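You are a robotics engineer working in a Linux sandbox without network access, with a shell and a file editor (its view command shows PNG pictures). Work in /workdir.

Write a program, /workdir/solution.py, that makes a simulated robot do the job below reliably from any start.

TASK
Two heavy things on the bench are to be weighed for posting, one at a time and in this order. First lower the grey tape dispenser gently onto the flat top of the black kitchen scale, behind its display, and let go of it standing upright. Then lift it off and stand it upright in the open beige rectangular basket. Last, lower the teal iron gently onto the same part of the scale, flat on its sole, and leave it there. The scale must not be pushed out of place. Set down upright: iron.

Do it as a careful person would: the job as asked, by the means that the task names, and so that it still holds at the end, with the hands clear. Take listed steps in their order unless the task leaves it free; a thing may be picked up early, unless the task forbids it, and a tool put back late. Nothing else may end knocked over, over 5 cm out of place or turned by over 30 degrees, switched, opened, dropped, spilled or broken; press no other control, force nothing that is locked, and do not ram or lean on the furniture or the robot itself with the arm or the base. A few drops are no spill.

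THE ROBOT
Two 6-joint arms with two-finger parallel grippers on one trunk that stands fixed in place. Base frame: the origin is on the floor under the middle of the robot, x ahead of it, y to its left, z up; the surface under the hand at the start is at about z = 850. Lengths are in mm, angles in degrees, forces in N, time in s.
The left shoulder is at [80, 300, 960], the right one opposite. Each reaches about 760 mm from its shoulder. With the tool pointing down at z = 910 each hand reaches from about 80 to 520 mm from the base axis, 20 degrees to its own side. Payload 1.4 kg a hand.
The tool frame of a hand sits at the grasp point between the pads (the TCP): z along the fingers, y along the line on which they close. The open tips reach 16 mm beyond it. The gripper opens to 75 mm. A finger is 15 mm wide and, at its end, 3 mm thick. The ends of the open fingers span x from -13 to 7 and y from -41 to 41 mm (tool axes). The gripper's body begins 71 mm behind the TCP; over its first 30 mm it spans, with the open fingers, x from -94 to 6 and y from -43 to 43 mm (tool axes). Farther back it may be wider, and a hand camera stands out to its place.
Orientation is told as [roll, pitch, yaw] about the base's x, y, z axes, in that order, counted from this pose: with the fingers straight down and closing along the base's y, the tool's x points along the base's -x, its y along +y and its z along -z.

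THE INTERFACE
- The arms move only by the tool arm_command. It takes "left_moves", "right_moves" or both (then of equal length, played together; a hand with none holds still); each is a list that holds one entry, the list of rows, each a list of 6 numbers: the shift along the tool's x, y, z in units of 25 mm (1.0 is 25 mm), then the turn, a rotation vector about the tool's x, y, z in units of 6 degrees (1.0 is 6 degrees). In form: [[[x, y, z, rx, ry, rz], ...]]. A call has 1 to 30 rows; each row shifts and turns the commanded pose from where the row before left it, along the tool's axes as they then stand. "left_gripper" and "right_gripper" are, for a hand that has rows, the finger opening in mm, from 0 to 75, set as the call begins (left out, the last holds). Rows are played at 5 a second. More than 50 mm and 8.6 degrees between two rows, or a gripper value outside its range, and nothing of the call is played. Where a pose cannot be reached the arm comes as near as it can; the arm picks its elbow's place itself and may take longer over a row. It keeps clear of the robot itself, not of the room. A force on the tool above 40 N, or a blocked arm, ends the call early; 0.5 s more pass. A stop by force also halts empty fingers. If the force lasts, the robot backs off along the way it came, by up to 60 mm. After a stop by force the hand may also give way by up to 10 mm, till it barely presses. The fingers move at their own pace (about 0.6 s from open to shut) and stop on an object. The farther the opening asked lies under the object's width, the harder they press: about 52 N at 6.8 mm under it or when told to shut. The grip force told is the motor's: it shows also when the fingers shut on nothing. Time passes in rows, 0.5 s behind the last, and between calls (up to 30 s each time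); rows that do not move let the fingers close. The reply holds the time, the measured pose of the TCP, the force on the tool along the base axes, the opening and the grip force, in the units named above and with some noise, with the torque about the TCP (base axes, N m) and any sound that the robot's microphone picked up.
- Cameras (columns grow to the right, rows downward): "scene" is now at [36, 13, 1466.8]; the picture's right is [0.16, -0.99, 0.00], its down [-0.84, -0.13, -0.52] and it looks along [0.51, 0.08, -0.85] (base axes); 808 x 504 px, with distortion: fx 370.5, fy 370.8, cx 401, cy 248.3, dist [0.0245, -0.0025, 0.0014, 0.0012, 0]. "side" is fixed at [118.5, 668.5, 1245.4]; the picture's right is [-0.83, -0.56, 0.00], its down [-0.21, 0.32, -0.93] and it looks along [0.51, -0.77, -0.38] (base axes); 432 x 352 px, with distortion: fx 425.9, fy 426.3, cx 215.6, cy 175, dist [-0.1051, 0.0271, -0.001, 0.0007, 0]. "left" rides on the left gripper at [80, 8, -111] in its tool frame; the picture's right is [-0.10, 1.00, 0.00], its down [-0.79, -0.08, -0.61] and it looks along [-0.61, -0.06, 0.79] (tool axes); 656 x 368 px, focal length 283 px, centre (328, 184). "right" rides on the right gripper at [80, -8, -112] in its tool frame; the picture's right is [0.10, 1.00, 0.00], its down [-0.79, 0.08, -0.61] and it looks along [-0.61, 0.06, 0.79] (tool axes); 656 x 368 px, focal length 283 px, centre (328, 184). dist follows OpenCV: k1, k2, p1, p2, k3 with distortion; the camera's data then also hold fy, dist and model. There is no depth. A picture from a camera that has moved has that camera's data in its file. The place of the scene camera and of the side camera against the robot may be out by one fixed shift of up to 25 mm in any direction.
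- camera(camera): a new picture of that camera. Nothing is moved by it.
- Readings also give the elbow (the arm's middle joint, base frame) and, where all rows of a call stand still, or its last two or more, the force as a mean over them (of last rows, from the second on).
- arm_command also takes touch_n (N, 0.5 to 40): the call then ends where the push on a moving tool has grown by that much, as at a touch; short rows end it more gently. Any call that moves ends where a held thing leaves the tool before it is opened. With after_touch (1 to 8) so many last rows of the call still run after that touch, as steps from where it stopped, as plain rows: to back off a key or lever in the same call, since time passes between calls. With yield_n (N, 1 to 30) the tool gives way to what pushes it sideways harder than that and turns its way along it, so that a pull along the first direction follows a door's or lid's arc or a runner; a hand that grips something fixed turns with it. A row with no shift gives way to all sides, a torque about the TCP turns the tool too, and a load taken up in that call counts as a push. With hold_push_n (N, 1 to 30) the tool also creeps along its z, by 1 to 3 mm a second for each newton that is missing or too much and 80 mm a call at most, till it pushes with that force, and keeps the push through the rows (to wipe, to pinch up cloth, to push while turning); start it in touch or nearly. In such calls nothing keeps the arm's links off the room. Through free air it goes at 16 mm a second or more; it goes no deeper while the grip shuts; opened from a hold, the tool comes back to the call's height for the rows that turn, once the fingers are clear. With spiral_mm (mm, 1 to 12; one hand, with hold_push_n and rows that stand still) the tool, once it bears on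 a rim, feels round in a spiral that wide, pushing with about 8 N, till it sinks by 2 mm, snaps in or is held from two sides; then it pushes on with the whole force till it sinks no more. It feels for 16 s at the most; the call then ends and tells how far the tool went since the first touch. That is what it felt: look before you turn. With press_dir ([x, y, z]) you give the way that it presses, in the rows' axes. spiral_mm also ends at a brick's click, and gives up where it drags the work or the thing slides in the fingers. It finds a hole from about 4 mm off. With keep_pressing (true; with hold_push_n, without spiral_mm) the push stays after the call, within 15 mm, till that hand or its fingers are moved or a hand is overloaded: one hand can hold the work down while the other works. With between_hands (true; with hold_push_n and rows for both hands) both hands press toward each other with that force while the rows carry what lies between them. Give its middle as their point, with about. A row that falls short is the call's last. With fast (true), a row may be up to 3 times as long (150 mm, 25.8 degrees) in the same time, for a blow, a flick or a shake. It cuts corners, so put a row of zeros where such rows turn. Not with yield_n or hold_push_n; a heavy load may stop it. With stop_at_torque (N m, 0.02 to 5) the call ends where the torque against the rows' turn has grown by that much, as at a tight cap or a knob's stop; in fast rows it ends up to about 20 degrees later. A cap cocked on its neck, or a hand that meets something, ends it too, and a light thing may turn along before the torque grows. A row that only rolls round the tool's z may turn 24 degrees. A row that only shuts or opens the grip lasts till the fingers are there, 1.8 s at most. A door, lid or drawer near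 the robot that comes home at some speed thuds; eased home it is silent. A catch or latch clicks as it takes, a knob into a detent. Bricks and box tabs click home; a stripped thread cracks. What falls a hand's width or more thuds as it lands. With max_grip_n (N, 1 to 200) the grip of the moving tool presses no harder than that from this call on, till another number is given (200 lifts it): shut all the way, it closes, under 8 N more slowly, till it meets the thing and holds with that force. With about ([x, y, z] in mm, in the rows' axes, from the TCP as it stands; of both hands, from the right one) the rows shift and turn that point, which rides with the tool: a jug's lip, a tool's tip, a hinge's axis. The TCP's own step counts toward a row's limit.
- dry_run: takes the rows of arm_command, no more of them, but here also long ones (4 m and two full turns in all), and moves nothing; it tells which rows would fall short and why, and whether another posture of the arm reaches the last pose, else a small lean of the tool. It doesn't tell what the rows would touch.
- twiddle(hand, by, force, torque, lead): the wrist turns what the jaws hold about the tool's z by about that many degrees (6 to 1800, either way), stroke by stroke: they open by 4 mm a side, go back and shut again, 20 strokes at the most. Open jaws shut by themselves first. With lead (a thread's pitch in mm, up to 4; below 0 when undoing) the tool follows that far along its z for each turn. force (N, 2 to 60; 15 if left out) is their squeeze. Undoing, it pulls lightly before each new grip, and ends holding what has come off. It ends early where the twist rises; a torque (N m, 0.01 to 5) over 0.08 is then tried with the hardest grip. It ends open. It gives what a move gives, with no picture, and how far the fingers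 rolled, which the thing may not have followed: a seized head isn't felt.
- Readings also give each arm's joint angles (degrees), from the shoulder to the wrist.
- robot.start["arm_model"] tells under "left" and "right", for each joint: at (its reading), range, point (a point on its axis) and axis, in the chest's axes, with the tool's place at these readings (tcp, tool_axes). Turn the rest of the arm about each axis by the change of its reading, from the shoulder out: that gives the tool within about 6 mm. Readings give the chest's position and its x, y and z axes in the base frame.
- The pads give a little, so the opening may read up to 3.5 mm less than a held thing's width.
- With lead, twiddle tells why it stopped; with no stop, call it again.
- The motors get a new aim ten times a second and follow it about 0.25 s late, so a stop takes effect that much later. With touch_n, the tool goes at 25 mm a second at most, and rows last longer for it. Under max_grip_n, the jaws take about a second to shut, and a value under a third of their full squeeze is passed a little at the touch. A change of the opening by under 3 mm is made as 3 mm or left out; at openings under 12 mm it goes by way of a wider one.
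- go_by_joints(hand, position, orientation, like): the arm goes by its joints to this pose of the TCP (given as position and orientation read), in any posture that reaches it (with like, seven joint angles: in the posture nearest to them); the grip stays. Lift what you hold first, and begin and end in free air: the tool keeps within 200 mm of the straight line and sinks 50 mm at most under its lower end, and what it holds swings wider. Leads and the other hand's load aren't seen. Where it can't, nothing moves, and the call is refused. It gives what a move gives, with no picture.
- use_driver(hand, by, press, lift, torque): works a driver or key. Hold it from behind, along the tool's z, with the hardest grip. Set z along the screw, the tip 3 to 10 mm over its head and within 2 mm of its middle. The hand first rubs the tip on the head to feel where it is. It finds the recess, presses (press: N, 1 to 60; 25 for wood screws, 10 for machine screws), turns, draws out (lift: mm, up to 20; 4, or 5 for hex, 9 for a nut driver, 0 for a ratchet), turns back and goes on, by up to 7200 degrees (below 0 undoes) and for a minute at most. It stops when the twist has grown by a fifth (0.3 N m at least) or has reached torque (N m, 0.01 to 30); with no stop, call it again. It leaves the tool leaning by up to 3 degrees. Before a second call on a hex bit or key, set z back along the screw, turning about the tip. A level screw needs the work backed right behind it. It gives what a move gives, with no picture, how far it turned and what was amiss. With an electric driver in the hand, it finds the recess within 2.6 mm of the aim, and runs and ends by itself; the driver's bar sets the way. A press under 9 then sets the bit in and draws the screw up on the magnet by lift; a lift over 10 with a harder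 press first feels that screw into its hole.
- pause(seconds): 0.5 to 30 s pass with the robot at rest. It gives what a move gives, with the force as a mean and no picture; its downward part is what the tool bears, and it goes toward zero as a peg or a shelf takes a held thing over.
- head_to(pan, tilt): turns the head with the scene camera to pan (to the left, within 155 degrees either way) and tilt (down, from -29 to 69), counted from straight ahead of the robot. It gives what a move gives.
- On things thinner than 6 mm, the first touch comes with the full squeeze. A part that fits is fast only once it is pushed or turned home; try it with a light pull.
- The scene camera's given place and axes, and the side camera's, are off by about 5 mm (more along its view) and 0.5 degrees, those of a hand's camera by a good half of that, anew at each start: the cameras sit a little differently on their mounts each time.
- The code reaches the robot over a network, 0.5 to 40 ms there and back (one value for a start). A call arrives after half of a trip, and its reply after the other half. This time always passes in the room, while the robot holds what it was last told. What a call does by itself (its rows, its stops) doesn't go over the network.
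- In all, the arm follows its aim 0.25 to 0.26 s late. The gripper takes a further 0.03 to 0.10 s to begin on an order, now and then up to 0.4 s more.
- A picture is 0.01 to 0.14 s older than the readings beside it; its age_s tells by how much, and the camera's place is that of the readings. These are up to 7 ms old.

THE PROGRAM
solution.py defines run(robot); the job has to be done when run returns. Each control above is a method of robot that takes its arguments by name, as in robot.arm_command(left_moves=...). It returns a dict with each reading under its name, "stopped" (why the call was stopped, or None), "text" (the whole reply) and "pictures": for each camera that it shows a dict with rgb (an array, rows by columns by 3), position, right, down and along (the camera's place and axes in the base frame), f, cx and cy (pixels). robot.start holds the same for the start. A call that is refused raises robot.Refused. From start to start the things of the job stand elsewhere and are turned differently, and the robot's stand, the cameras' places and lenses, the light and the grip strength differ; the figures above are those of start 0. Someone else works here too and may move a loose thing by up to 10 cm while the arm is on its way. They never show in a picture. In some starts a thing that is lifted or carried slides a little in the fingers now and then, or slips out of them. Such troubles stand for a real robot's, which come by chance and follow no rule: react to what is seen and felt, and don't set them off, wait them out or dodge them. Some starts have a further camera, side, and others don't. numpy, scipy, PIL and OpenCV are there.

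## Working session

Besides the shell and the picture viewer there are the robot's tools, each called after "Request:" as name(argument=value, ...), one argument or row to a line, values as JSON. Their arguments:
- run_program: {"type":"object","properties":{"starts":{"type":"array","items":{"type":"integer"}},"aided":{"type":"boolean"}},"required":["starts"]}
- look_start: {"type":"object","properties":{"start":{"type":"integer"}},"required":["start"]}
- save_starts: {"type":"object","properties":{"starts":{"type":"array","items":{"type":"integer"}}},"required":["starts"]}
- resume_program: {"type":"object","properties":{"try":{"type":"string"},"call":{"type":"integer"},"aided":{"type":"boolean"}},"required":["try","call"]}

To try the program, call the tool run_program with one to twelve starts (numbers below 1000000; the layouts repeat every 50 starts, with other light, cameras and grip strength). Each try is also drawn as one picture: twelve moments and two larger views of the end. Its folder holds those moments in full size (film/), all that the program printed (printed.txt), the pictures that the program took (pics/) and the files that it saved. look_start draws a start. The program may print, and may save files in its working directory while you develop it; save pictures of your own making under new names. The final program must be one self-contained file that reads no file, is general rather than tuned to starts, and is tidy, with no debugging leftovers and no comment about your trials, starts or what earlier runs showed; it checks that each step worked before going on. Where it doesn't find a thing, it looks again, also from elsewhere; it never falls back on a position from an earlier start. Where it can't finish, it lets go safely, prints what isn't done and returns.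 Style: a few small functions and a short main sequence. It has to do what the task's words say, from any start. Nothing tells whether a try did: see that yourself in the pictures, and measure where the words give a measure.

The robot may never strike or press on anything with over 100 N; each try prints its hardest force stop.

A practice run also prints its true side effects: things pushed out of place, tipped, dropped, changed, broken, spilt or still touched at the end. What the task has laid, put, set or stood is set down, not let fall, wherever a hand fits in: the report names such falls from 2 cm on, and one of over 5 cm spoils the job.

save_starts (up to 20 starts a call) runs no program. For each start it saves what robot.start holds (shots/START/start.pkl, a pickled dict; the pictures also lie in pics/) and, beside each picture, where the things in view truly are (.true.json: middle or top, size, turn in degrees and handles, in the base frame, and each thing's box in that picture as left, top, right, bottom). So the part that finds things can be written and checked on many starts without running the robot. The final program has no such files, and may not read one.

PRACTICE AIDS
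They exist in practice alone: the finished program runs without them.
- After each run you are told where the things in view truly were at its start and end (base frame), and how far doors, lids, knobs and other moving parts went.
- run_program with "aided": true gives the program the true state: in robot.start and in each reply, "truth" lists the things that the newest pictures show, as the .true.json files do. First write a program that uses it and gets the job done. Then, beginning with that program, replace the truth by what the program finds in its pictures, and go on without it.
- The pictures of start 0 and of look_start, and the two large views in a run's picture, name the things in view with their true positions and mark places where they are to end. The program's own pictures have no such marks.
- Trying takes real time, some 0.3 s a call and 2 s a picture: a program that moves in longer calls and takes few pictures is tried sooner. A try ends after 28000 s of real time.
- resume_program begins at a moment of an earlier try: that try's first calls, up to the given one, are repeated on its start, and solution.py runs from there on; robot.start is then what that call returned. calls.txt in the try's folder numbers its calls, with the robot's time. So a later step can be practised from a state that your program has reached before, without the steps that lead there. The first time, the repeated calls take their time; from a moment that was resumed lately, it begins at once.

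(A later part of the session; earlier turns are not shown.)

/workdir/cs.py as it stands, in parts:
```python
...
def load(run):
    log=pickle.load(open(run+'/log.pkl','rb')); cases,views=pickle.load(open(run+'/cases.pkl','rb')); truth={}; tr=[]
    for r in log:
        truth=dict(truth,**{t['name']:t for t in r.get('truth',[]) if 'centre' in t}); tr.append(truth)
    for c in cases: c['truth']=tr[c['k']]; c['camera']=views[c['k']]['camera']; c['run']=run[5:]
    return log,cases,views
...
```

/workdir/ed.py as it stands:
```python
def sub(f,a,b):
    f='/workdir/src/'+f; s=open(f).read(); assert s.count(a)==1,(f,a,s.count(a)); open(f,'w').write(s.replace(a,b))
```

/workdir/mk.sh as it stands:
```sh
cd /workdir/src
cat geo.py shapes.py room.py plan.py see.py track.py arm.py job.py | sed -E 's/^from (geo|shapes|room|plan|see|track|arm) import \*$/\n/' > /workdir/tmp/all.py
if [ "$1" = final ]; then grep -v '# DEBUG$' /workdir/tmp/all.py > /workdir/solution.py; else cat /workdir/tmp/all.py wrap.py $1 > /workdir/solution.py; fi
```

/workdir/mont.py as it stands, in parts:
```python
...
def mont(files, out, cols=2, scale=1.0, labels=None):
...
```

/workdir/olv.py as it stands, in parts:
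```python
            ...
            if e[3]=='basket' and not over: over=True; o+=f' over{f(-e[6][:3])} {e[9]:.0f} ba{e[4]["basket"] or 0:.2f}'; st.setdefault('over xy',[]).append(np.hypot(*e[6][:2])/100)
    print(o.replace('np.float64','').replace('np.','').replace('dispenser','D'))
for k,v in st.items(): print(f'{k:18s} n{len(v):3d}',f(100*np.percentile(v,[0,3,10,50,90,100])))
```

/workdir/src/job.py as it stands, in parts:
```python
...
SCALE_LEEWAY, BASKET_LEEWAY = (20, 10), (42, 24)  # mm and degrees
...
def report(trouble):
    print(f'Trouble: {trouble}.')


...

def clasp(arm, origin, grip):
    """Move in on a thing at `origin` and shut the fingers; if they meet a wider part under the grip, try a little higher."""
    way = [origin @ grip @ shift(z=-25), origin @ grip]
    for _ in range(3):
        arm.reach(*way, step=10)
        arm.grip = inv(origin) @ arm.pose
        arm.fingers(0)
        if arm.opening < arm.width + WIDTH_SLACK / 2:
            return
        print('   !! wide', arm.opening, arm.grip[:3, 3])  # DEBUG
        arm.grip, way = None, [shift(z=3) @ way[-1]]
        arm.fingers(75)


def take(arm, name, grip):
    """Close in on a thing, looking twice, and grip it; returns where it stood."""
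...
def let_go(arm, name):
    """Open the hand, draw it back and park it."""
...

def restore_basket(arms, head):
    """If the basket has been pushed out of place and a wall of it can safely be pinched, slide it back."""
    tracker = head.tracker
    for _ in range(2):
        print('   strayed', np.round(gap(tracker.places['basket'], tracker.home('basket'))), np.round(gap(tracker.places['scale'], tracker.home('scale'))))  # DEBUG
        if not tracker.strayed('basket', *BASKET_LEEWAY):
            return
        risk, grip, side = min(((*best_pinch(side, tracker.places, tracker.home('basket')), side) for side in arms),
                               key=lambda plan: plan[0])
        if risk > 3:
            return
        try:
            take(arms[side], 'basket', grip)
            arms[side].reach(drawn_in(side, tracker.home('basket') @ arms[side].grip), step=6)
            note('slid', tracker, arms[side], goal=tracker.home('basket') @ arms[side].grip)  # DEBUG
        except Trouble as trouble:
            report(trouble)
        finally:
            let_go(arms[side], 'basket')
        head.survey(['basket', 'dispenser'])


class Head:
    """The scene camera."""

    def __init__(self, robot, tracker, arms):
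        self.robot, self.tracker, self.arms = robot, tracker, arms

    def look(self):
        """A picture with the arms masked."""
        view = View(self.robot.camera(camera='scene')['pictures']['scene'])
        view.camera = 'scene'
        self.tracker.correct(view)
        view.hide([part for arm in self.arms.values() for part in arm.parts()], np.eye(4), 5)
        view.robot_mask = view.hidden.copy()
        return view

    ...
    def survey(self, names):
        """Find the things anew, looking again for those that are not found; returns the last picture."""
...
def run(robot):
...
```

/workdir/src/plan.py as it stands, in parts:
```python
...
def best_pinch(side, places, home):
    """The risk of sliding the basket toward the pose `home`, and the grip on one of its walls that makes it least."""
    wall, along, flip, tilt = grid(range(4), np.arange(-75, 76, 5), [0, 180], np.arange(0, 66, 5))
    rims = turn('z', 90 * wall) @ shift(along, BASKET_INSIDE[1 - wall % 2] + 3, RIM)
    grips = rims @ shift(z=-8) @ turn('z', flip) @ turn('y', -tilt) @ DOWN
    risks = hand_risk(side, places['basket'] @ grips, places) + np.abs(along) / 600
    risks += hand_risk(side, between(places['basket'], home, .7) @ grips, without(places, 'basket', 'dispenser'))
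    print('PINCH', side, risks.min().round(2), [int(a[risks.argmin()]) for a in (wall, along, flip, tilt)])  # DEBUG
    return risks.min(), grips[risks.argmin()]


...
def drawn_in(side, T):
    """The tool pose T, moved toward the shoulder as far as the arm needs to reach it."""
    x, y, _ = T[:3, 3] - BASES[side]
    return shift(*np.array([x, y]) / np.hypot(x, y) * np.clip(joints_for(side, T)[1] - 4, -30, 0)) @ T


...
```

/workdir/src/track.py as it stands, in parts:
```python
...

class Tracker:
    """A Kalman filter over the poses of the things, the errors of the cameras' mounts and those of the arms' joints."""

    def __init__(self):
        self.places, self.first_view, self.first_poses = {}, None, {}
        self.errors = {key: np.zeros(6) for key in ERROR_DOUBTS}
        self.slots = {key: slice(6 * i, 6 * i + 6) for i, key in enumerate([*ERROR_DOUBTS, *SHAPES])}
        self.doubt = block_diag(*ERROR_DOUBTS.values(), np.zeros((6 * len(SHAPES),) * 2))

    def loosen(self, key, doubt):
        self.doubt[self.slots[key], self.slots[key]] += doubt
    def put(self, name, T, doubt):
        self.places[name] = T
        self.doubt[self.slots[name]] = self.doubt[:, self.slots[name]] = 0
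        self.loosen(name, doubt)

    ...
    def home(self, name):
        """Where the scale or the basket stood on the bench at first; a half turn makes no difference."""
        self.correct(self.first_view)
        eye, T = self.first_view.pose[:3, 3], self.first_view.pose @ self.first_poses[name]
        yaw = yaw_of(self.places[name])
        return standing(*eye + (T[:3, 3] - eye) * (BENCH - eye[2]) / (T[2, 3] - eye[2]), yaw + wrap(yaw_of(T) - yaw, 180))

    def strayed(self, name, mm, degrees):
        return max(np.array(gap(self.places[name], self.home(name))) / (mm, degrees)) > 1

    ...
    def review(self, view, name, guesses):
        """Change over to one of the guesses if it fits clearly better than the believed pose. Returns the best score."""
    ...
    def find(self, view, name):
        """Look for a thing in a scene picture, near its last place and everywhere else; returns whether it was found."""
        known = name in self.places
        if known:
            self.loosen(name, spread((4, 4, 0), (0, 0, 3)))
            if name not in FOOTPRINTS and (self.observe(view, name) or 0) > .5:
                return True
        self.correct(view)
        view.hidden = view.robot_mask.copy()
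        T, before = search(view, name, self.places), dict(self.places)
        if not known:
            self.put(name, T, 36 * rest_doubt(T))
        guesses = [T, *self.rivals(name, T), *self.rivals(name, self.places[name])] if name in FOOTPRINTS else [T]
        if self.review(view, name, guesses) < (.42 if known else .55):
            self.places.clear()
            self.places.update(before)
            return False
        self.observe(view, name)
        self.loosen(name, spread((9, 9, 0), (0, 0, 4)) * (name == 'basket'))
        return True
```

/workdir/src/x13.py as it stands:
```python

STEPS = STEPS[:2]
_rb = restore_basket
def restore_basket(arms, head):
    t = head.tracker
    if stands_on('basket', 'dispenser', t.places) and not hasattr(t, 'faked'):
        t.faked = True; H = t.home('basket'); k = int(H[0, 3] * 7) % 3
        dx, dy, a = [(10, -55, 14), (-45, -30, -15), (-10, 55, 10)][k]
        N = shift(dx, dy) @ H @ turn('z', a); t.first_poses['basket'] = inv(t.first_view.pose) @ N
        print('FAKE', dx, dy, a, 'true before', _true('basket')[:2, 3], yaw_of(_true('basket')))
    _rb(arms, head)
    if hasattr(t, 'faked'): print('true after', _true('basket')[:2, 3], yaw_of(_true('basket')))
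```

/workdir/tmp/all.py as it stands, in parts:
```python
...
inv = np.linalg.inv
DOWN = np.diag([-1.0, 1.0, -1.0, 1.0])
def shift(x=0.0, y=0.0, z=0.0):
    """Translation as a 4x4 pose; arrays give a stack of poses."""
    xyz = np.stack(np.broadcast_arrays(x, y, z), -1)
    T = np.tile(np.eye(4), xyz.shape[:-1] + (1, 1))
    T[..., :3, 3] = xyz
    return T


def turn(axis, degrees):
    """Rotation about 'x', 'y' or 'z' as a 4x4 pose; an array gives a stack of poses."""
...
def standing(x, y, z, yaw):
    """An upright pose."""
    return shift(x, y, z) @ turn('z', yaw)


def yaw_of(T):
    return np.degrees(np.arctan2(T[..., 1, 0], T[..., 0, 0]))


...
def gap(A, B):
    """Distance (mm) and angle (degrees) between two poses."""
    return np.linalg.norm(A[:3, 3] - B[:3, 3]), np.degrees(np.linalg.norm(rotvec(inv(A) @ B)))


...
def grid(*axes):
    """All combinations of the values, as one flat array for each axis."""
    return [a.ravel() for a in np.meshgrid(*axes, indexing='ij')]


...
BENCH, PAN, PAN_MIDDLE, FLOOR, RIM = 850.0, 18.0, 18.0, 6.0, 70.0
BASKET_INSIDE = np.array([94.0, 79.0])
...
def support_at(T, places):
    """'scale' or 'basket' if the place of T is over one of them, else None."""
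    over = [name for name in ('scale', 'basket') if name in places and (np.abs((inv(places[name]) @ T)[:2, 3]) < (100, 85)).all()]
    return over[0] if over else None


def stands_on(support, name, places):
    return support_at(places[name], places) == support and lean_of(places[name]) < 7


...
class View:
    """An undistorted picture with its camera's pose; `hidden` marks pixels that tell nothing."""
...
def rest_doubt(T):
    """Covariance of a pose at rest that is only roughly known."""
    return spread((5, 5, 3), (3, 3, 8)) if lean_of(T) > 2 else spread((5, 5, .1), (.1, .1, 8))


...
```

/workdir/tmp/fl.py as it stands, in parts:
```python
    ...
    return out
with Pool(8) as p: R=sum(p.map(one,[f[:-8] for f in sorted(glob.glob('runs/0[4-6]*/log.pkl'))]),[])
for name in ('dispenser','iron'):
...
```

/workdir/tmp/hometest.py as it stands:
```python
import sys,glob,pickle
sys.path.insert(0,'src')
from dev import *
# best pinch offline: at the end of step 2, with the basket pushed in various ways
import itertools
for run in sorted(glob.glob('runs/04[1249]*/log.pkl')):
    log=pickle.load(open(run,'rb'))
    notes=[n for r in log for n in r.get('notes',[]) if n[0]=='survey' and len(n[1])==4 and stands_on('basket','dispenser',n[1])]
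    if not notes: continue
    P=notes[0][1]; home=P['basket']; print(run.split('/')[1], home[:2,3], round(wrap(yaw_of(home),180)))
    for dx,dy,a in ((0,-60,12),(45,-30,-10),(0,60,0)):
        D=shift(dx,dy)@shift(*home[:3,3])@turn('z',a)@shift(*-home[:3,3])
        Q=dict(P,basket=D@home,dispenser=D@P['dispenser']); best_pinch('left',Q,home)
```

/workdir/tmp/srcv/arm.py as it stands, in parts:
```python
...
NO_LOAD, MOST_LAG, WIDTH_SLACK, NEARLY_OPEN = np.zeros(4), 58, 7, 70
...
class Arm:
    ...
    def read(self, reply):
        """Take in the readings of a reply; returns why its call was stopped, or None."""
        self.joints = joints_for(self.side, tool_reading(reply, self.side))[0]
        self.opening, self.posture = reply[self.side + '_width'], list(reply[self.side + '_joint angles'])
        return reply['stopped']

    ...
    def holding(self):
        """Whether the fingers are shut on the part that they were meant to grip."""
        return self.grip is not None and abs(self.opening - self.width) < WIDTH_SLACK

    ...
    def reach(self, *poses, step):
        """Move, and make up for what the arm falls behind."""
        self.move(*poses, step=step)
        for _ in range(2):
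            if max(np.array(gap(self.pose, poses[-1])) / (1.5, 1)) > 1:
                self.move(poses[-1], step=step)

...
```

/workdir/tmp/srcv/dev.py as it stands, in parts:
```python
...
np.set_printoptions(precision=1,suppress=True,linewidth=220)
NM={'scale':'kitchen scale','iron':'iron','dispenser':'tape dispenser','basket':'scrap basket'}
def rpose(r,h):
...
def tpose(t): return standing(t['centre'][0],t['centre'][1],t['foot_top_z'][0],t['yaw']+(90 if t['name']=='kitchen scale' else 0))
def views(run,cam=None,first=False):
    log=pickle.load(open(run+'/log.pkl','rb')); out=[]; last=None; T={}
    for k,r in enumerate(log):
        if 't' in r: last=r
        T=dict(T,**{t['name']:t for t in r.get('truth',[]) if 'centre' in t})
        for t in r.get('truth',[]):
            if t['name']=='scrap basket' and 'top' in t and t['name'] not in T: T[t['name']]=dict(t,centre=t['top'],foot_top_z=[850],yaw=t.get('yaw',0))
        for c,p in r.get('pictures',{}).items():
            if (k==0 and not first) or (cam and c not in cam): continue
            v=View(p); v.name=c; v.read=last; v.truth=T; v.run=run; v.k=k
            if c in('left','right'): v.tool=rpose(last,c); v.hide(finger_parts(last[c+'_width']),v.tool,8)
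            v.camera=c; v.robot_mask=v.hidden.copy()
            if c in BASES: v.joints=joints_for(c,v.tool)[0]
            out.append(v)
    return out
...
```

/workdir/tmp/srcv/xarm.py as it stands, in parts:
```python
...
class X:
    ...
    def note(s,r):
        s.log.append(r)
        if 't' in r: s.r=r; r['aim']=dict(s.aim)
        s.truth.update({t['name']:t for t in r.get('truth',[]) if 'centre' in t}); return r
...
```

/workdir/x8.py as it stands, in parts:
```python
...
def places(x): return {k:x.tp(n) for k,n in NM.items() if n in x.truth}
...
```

```bash
cd /workdir && python - <<'E'
from ed import sub
sub('arm.py',"abs(self.opening - self.width) < WIDTH_SLACK","abs(self.opening - self.width) < min(WIDTH_SLACK, self.width / 2)")
sub('plan.py','''    rims = turn('z', 90 * wall) @ shift(along, BASKET_INSIDE[1 - wall % 2] + 3, RIM)
    grips = rims @ shift(z=-8) @ turn('z', flip) @ turn('y', -tilt) @ DOWN
''','''    rims = turn('z', 90 * wall) @ shift(along, BASKET_INSIDE[1 - wall % 2] + 3, RIM - 2)
    grips = rims @ turn('z', flip) @ turn('y', -tilt) @ DOWN
''')
s=open('src/job.py').read(); a=s.index('def restore_basket'); b=s.index('class Head:')
s=s[:a]+'''def slide_basket(arm, grip):
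    """Pinch a wall of the basket and slide it, with what is in it, to where it stood at first."""
    tracker, before = arm.tracker, dict(arm.tracker.places)
    try:
        take(arm, 'basket', grip)
        arm.reach(drawn_in(arm.side, tracker.home('basket') @ arm.grip), step=6)
        note('slid', tracker, arm, goal=tracker.home('basket') @ arm.grip)  # DEBUG
    except Trouble as trouble:
        report(trouble)
    finally:
        let_go(arm, 'basket')
    if stands_on('basket', 'dispenser', before):
        place = tracker.places['basket'] @ inv(before['basket']) @ before['dispenser']
        tracker.put('dispenser', place, rest_doubt(place))


def restore_basket(arms, head):
    """If the basket has been pushed out of place, put it back, as far as that can be done safely."""
    tracker = head.tracker
    for _ in range(2):
        print('   strayed', np.round(gap(tracker.places['basket'], tracker.home('basket'))), np.round(gap(tracker.places['scale'], tracker.home('scale'))))  # DEBUG
        if tracker.strayed('basket', *BASKET_LEEWAY):
            risk, grip, side = min(((*best_pinch(side, tracker.places, tracker.home('basket')), side) for side in arms),
                                   key=lambda plan: plan[0])
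            if risk < 1:
                slide_basket(arms[side], grip)
                head.survey(['basket', 'dispenser'])


'''+s[b:]
open('src/job.py','w').write(s)
E
sed -i "s/best_pinch('left',Q,home)/best_pinch('left',Q,home)/" tmp/hometest.py; python tmp/hometest.py | paste - - - - | sed 's/np.int64//g; s/PINCH//g'; python - <<'E'
import cv2,sys
sys.path.insert(0,'/workdir')
from mont import mont
import glob
ims=[];lab=[]
for r in ('107','123','102'):
    fs=sorted(glob.glob(f'/workdir/runs/069_start{r}/pics/*.png'))
    fs=[f for f in fs if 'left' in f][-3:] if r!='102' else [f for f in fs if 'scene' in f][-3:]
    for f in fs:
        im=cv2.imread(f)
        if 'scene' in f: im=cv2.resize(im,(590,368))
        ims.append(im); lab.append(r+' '+f.split('/')[-1])
mont(ims,'/workdir/tmp/m.png',3,.8,lab)
E
```

```text
041_start100 [720.4 162. ] 5	 left 0.22 [0, -70, 0, 40]	 left 0.25 [0, -70, 0, 50]	 left 0.22 [0, -70, 0, 40]
041_start101 [798.1  82.8] 14	 left 44.84 [2, -75, 0, 65]	 left 4.1 [2, -75, 0, 65]	 left 7.44 [2, -75, 0, 55]
041_start102 [721.1 172.7] 78	 left 0.01 [3, 0, 0, 60]	 left 0.25 [3, -40, 0, 65]	 left 0.01 [3, 0, 0, 60]
041_start103 [687.3 159.1] -13	 left 0.24 [0, 70, 180, 45]	 left 0.23 [0, 70, 180, 45]	 left 0.22 [0, 75, 180, 30]
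041_start104 [718.5 131.4] 32	 left 0.5 [1, 65, 180, 40]	 left 0.65 [0, -75, 0, 60]	 left 0.42 [0, 10, 0, 50]
041_start105 [676.6  86.3] -88	 left 0.55 [1, -65, 0, 40]	 left 0.37 [3, 45, 180, 60]	 left 0.08 [3, 30, 180, 55]
041_start106 [768.4 170. ] -75	 left 0.56 [3, -65, 0, 55]	 left 0.75 [3, -60, 0, 65]	 left 0.53 [3, -65, 0, 45]
041_start107 [775.  183.6] 45	 left 0.94 [1, 70, 180, 45]	 left 1.08 [1, 65, 180, 65]	 left 0.78 [1, 70, 180, 45]
041_start108 [715.4 109.8] -68	 left 0.26 [0, 0, 180, 55]	 left 0.23 [3, -55, 0, 50]	 left 0.22 [3, -55, 0, 40]
041_start109 [714.8 113.9] -14	 left 0.16 [2, -55, 0, 60]	 left 0.17 [2, -55, 0, 60]	 left 0.16 [2, -55, 0, 60]
042_start103 [685.9 159.9] -13	 left 0.29 [0, 70, 180, 50]	 left 0.29 [0, 70, 180, 50]	 left 0.29 [0, 70, 180, 50]
042_start110 [698.   75.1] -2	 left 0.22 [0, -70, 0, 40]	 left 0.24 [0, -65, 0, 55]	 left 0.21 [0, -70, 0, 35]
042_start111 [696.6 181.9] 0	 left 0.31 [2, 70, 180, 55]	 left 0.25 [2, 70, 180, 50]	 left 0.25 [2, 70, 180, 50]
042_start112 [717.6 -36.6] -62	 left 0.49 [0, 75, 180, 55]	 left 4.86 [3, -70, 0, 65]	 left 0.43 [0, 75, 180, 50]
042_start113 [738.9 204.5] -10	 left 0.22 [2, 60, 180, 55]	 left 0.2 [2, 60, 180, 55]	 left 0.2 [2, 60, 180, 50]
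042_start114 [685.6  42.9] -4	 left 0.15 [0, -55, 0, 55]	 left 0.15 [0, -55, 0, 55]	 left 0.15 [0, -5, 0, 50]
042_start115 [746.8  89.1] 81	 left 0.34 [3, -55, 0, 55]	 left 0.74 [1, 60, 180, 65]	 left 0.12 [1, 25, 180, 65]
042_start116 [812.5  92.5] 39	 left 7.31 [1, 45, 180, 65]	 left 191.31 [1, 75, 180, 65]	 left 16.82 [1, 75, 180, 55]
042_start117 [758.7 114.9] -88	 left 0.07 [3, -20, 0, 60]	 left 0.39 [3, -50, 0, 65]	 left 0.04 [3, -5, 0, 60]
042_start118 [756.1  46. ] -53	 left 0.65 [2, 75, 180, 60]	 left 7.54 [2, 75, 180, 65]	 left 0.65 [2, 75, 180, 60]
042_start119 [712.5 160.5] -2	 left 0.2 [0, -65, 0, 50]	 left 0.2 [0, -65, 0, 50]	 left 0.2 [0, -65, 0, 50]
044_start23 [797.7 124.2] 66	 left 1.01 [3, -60, 0, 65]	 left 1.34 [1, 70, 180, 65]	 left 0.49 [1, 60, 180, 55]
044_start25 [707.4 195.8] -4	 left 0.24 [0, -75, 0, 35]	 left 0.24 [2, 70, 180, 45]	 left 0.23 [2, 70, 180, 40]
049_start123 [796.5 119.6] 67	 left 0.89 [3, -60, 0, 65]	 left 1.35 [1, 70, 180, 65]	 left 0.47 [1, 55, 180, 60]
049_start165 [745.6  90.3] 81	 left 0.42 [3, -60, 0, 50]	 left 0.68 [1, 55, 180, 65]	 left 0.11 [1, 20, 180, 65]
049_start166 [813.4  97.7] 39	 left 5.2 [1, 45, 180, 65]	 left 196.36 [1, 75, 180, 65]	 left 18.82 [1, 75, 180, 55]
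049_start173 [793.1 118.4] 67	 left 0.75 [3, -60, 0, 65]	 left 1.27 [1, 65, 180, 65]	 left 0.55 [1, 60, 180, 55]
049_start73 [815.4 114.6] 66	 left 2.71 [3, -75, 0, 65]	 left 11.38 [1, 75, 180, 65]	 left 1.26 [1, 70, 180, 65]
049_start78 [771.9  76. ] -22	 left 0.21 [2, -50, 0, 65]	 left 0.59 [0, 65, 180, 65]	 left 0.22 [2, -50, 0, 65]
```

View /workdir/tmp/m.png

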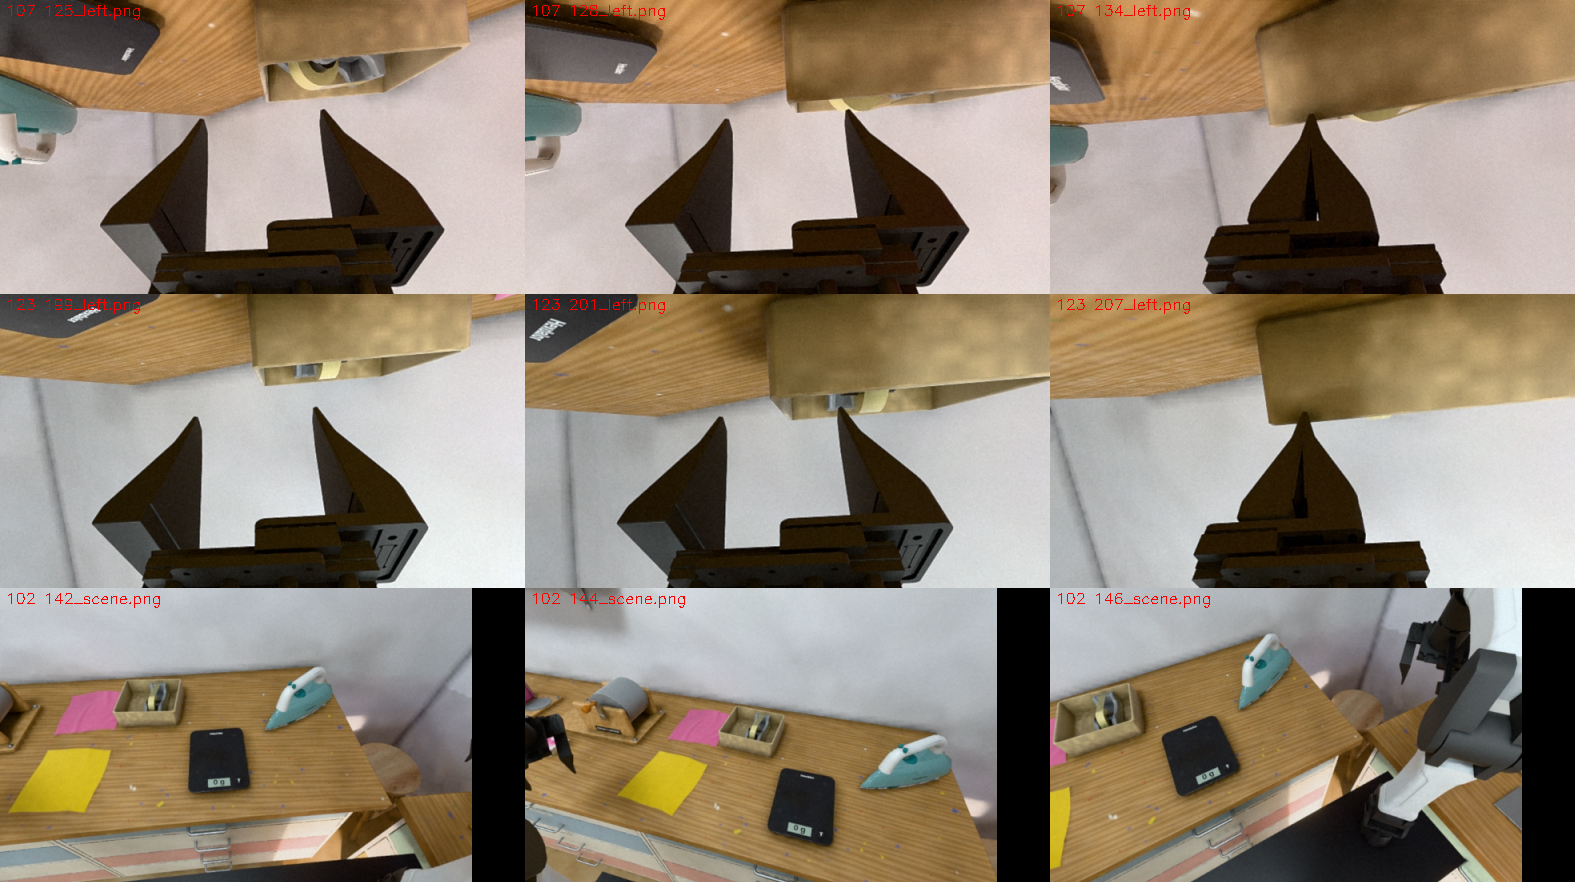

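```bash
cd /workdir && python - <<'E'
from ed import sub
sub('job.py','''def clasp(arm, origin, grip):
    """Move in on a thing at `origin` and shut the fingers; if they meet a wider part under the grip, try a little higher."""
    way = [origin @ grip @ shift(z=-25), origin @ grip]
''','''def clasp(arm, origin, grip, from_above):
    """Move in on a thing at `origin` and shut the fingers; if they meet a wider part under the grip, try a little higher."""
    way = [origin @ (shift(z=25) @ grip if from_above else grip @ shift(z=-25)), origin @ grip]
''')
sub('job.py',"    clasp(arm, origin, grip)\n","    clasp(arm, origin, grip, from_above=name == 'basket')\n")
E
cat > tmp/sb.py <<'E'
import sys,glob,pickle,time
sys.path.insert(0,'src')
from dev import *
from multiprocessing import Pool
def one(run):
    log=pickle.load(open(run+'/log.pkl','rb')); out=[]; T={}
    for k,r in enumerate(log):
        T.update({t['name']:t for t in r.get('truth',[]) if 'centre' in t})
        for n in r.get('notes',[]):
            if n[0]=='survey' and 'scene' in r.get('pictures',{}) and len(n[1])==4 and stands_on('basket','dispenser',n[1]) and len(out)<1+2*('069_start102' in run):
                if '069_start102' in run and k<118: continue
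                P=n[1]; true=tpose(T['tape dispenser']); true=shift(*(P['scale']-tpose(T['kitchen scale']))[:2,3])@true
                v=View(r['pictures']['scene']); v.camera='scene'; v.pose=n[2]; v.robot_mask=v.hidden.copy()
                tr=Tracker(); tr.places=dict(P); tr.correct=lambda view:None
                # believed place: on the rim / beside the basket, as after a slip
                tr.places['dispenser']=standing(P['basket'][0,3]-150,P['basket'][1,3]+60,BENCH,yaw_of(true)+20)
                t=time.time(); f=tr.find(v,'dispenser')
                out.append((run[5:],k,f,tr.reviewed[1:3],np.round(gap(tr.places['dispenser'],true)).tolist(),round(time.time()-t,1)))
    return out
with Pool(8) as p: R=sum(p.map(one,[f[:-8] for f in sorted(glob.glob('runs/0[4-6]*/log.pkl'))]),[])
bad=[r for r in R if not r[2] or r[4][0]>20 or r[4][1]>12]
print(len(R),'bad',len(bad),'time',np.mean([r[5] for r in R]))
for r in bad: print(str(r).replace('np.float64',''))
E
python tmp/sb.py
```

```text
47 bad 13 time 8.495744680851063
('040_start65', 133, False, ((-0.24), (0.32)), [158.0, 20.0], 9.8)
('040_start67', 112, True, ((-0.24), (0.63)), [24.0, 178.0], 8.6)
('041_start102', 106, False, ((-0.25), (0.18)), [166.0, 20.0], 9.5)
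('042_start114', 112, True, ((-0.25), (0.69)), [25.0, 178.0], 9.7)
('042_start115', 147, False, ((-0.25), (0.29)), [159.0, 20.0], 8.6)
('042_start116', 124, False, ((-0.25), (0.21)), [143.0, 20.0], 7.8)
('049_start165', 137, False, ((-0.25), (0.28)), [159.0, 20.0], 9.2)
('049_start166', 120, False, ((-0.25), (0.19)), [140.0, 20.0], 8.7)
('049_start73', 162, True, ((-0.26), (0.46)), [140.0, 20.0], 10.5)
('069_start102', 118, False, ((-0.24), (0.1)), [169.0, 20.0], 9.3)
('069_start102', 120, False, ((-0.25), (0.32)), [169.0, 20.0], 6.2)
('069_start102', 122, False, ((-0.24), (0.06)), [169.0, 20.0], 2.4)
('069_start123', 167, True, ((-0.26), (0.42)), [164.0, 20.0], 7.6)
```

```bash
cd /workdir && python - <<'E'
from ed import sub
sub('track.py','''        if self.review(view, name, guesses) < (.42 if known else .55):
''','''        score = self.review(view, name, guesses)
        if known and name == 'dispenser' and score < .55:  # in the basket, too little of it shows for the search
            score = self.review(view, name, self.places['basket'] @ FLOOR_GUESSES)
        if score < (.42 if known else .55):
''')
sub('track.py','''

class Tracker:''','''FLOOR_GUESSES = standing(0, *grid([-32, -16, 0, 16, 32], FLOOR, np.arange(0, 360, 18)))


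class Tracker:''')
E
sed -i 's/^FLOOR_GUESSES/FLOOR_GUESSES/' src/track.py; sed -n 1,14p src/track.py; python tmp/sb.py
cat > tmp/sb2.py <<'E'
import sys,glob,pickle,time
sys.path.insert(0,'src')
from dev import *
from multiprocessing import Pool
def one(run):
    log=pickle.load(open(run+'/log.pkl','rb')); out=[]
    for k,r in enumerate(log):
        for n in r.get('notes',[]):
            if n[0]=='survey' and 'scene' in r.get('pictures',{}) and len(n[1])==4 and support_at(n[1]['dispenser'],n[1])!='basket' and len(out)<2:
                P=n[1]
                v=View(r['pictures']['scene']); v.camera='scene'; v.pose=n[2]; v.robot_mask=v.hidden.copy()
                tr=Tracker(); tr.places=dict(P); tr.correct=lambda view:None
                tr.places['dispenser']=standing(300,-200,BENCH,0); t=time.time()
                out.append((run[5:],k,round(tr.review(v,'dispenser',P['basket']@FLOOR_GUESSES),2),time.time()-t))
    return out
with Pool(8) as p: R=sum(p.map(one,[f[:-8] for f in sorted(glob.glob('runs/0[4-6]*/log.pkl'))]),[])
print(len(R),sorted(R,key=lambda r:-r[2])[:6])
E
python tmp/sb2.py; nproc
```

```text
from see import *
# ---------------------------------------------------------------- keeping track

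JOINT_DOUBT = np.diag(np.radians([.6, .9, .5, 1.2, 1.0, 2.0]) ** 2)
JOINT_PLAY = np.diag(np.radians([.12, .2, .2, .5, .5, .7]) ** 2)
ERROR_DOUBTS = {'scene camera': spread(13, .6), 'left camera': spread((1.6, 2, 3), .3), 'right camera': spread((1.6, 2, 3), .3),
                'left': JOINT_DOUBT, 'right': JOINT_DOUBT}
FLOOR_GUESSES = standing(0, *grid([-32, -16, 0, 16, 32], FLOOR, np.arange(0, 360, 18)))


class Tracker:
    """A Kalman filter over the poses of the things, the errors of the cameras' mounts and those of the arms' joints."""

    def __init__(self):
47 bad 9 time 10.96595744680851
('040_start65', 133, False, ((-0.24), (0.34)), [158.0, 20.0], 23.2)
('040_start67', 112, True, ((-0.24), (0.63)), [24.0, 178.0], 9.9)
('042_start114', 112, True, ((-0.25), (0.69)), [25.0, 178.0], 9.5)
('042_start115', 147, False, ((-0.25), (0.33)), [159.0, 20.0], 20.8)
('042_start116', 124, False, ((-0.25), (0.38)), [143.0, 20.0], 18.0)
('049_start165', 137, False, ((-0.25), (0.34)), [159.0, 20.0], 19.0)
('049_start166', 120, False, ((-0.25), (0.38)), [140.0, 20.0], 18.5)
('049_start73', 162, True, ((-0.26), (0.45)), [140.0, 20.0], 20.3)
('069_start123', 167, False, ((-0.26), (0.4)), [164.0, 20.0], 14.6)
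92 [('040_start61', 8, np.float64(0.1), 13.505840063095093), ('040_start63', 8, np.float64(0.01), 11.784781694412231), ('041_start104', 33, np.float64(0.01), 10.326980829238892), ('040_start57', 8, np.float64(-0.0), 10.434102058410645), ('040_start57', 53, np.float64(-0.0), 8.987618446350098), ('040_start63', 35, np.float64(-0.01), 12.252963304519653)]
2
```

```bash
cd /workdir && cat > tmp/sb3.py <<'E'
import sys,glob,pickle,time
sys.path.insert(0,'src')
from dev import *
for run,k in (('040_start65',133),('042_start115',147),('042_start116',124),('049_start166',120),('049_start73',162),('069_start123',167)):
    log=pickle.load(open('runs/'+run+'/log.pkl','rb')); r=log[k]; n=r['notes'][0]; P=n[1]
    v=View(r['pictures']['scene']); v.camera='scene'; v.pose=n[2]; v.robot_mask=v.hidden.copy()
    tr=Tracker(); tr.places=dict(P); tr.correct=lambda view:None
    s=tr.review(v,'dispenser',[]); L=inv(P['basket'])@P['dispenser']
    print(run,round(s,2),L[:3,3],yaw_of(L).round(),[kk for kk,rr in enumerate(log) if kk>=k and any(m[0]=='survey' for m in rr.get('notes',[]))])
E
python tmp/sb3.py
```

```text
040_start65 0.52 [17.1 -2.2  6.1] 90.0 [133, 188, 190]
042_start115 0.74 [16.4 -2.1  6.1] 91.0 [147, 192, 194]
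042_start116 0.66 [-27.2  10.3   6.1] 132.0 [124, 150, 178, 230, 232]
049_start166 0.62 [-27.   12.3   6.1] 133.0 [120, 174, 176]
049_start73 0.7 [-19.7  20.2   6. ] 91.0 [162, 223, 225]
069_start123 0.52 [17.3  1.   6. ] -88.0 [167, 187, 189, 191]
```

```bash
cd /workdir && python - <<'E'
from ed import sub
sub('track.py',"FLOOR_GUESSES = standing(0, *grid([-32, -16, 0, 16, 32], FLOOR, np.arange(0, 360, 18)))",
 "FLOOR_GUESSES = np.array([standing(0, 0, FLOOR, yaw) @ shift(y=y) for yaw in range(0, 360, 15) for y in (-32, -16, 0, 16, 32)])")
E
sed -i 's/Pool(8)/Pool(2)/' tmp/sb.py; python tmp/sb.py; sh mk.sh x13.py; python -m py_compile solution.py
```

```text
47 bad 7 time 2.7297872340425533
('040_start65', 133, True, ((-0.24), (0.47)), [158.0, 20.0], 5.4)
('040_start67', 112, True, ((-0.24), (0.63)), [24.0, 178.0], 2.0)
('042_start114', 112, True, ((-0.25), (0.69)), [25.0, 178.0], 2.0)
('042_start116', 124, False, ((-0.25), (0.39)), [143.0, 20.0], 4.0)
('049_start166', 120, False, ((-0.25), (0.37)), [140.0, 20.0], 4.6)
('049_start73', 162, True, ((-0.26), (0.43)), [140.0, 20.0], 4.6)
('069_start123', 167, True, ((-0.26), (0.47)), [164.0, 20.0], 4.3)
```

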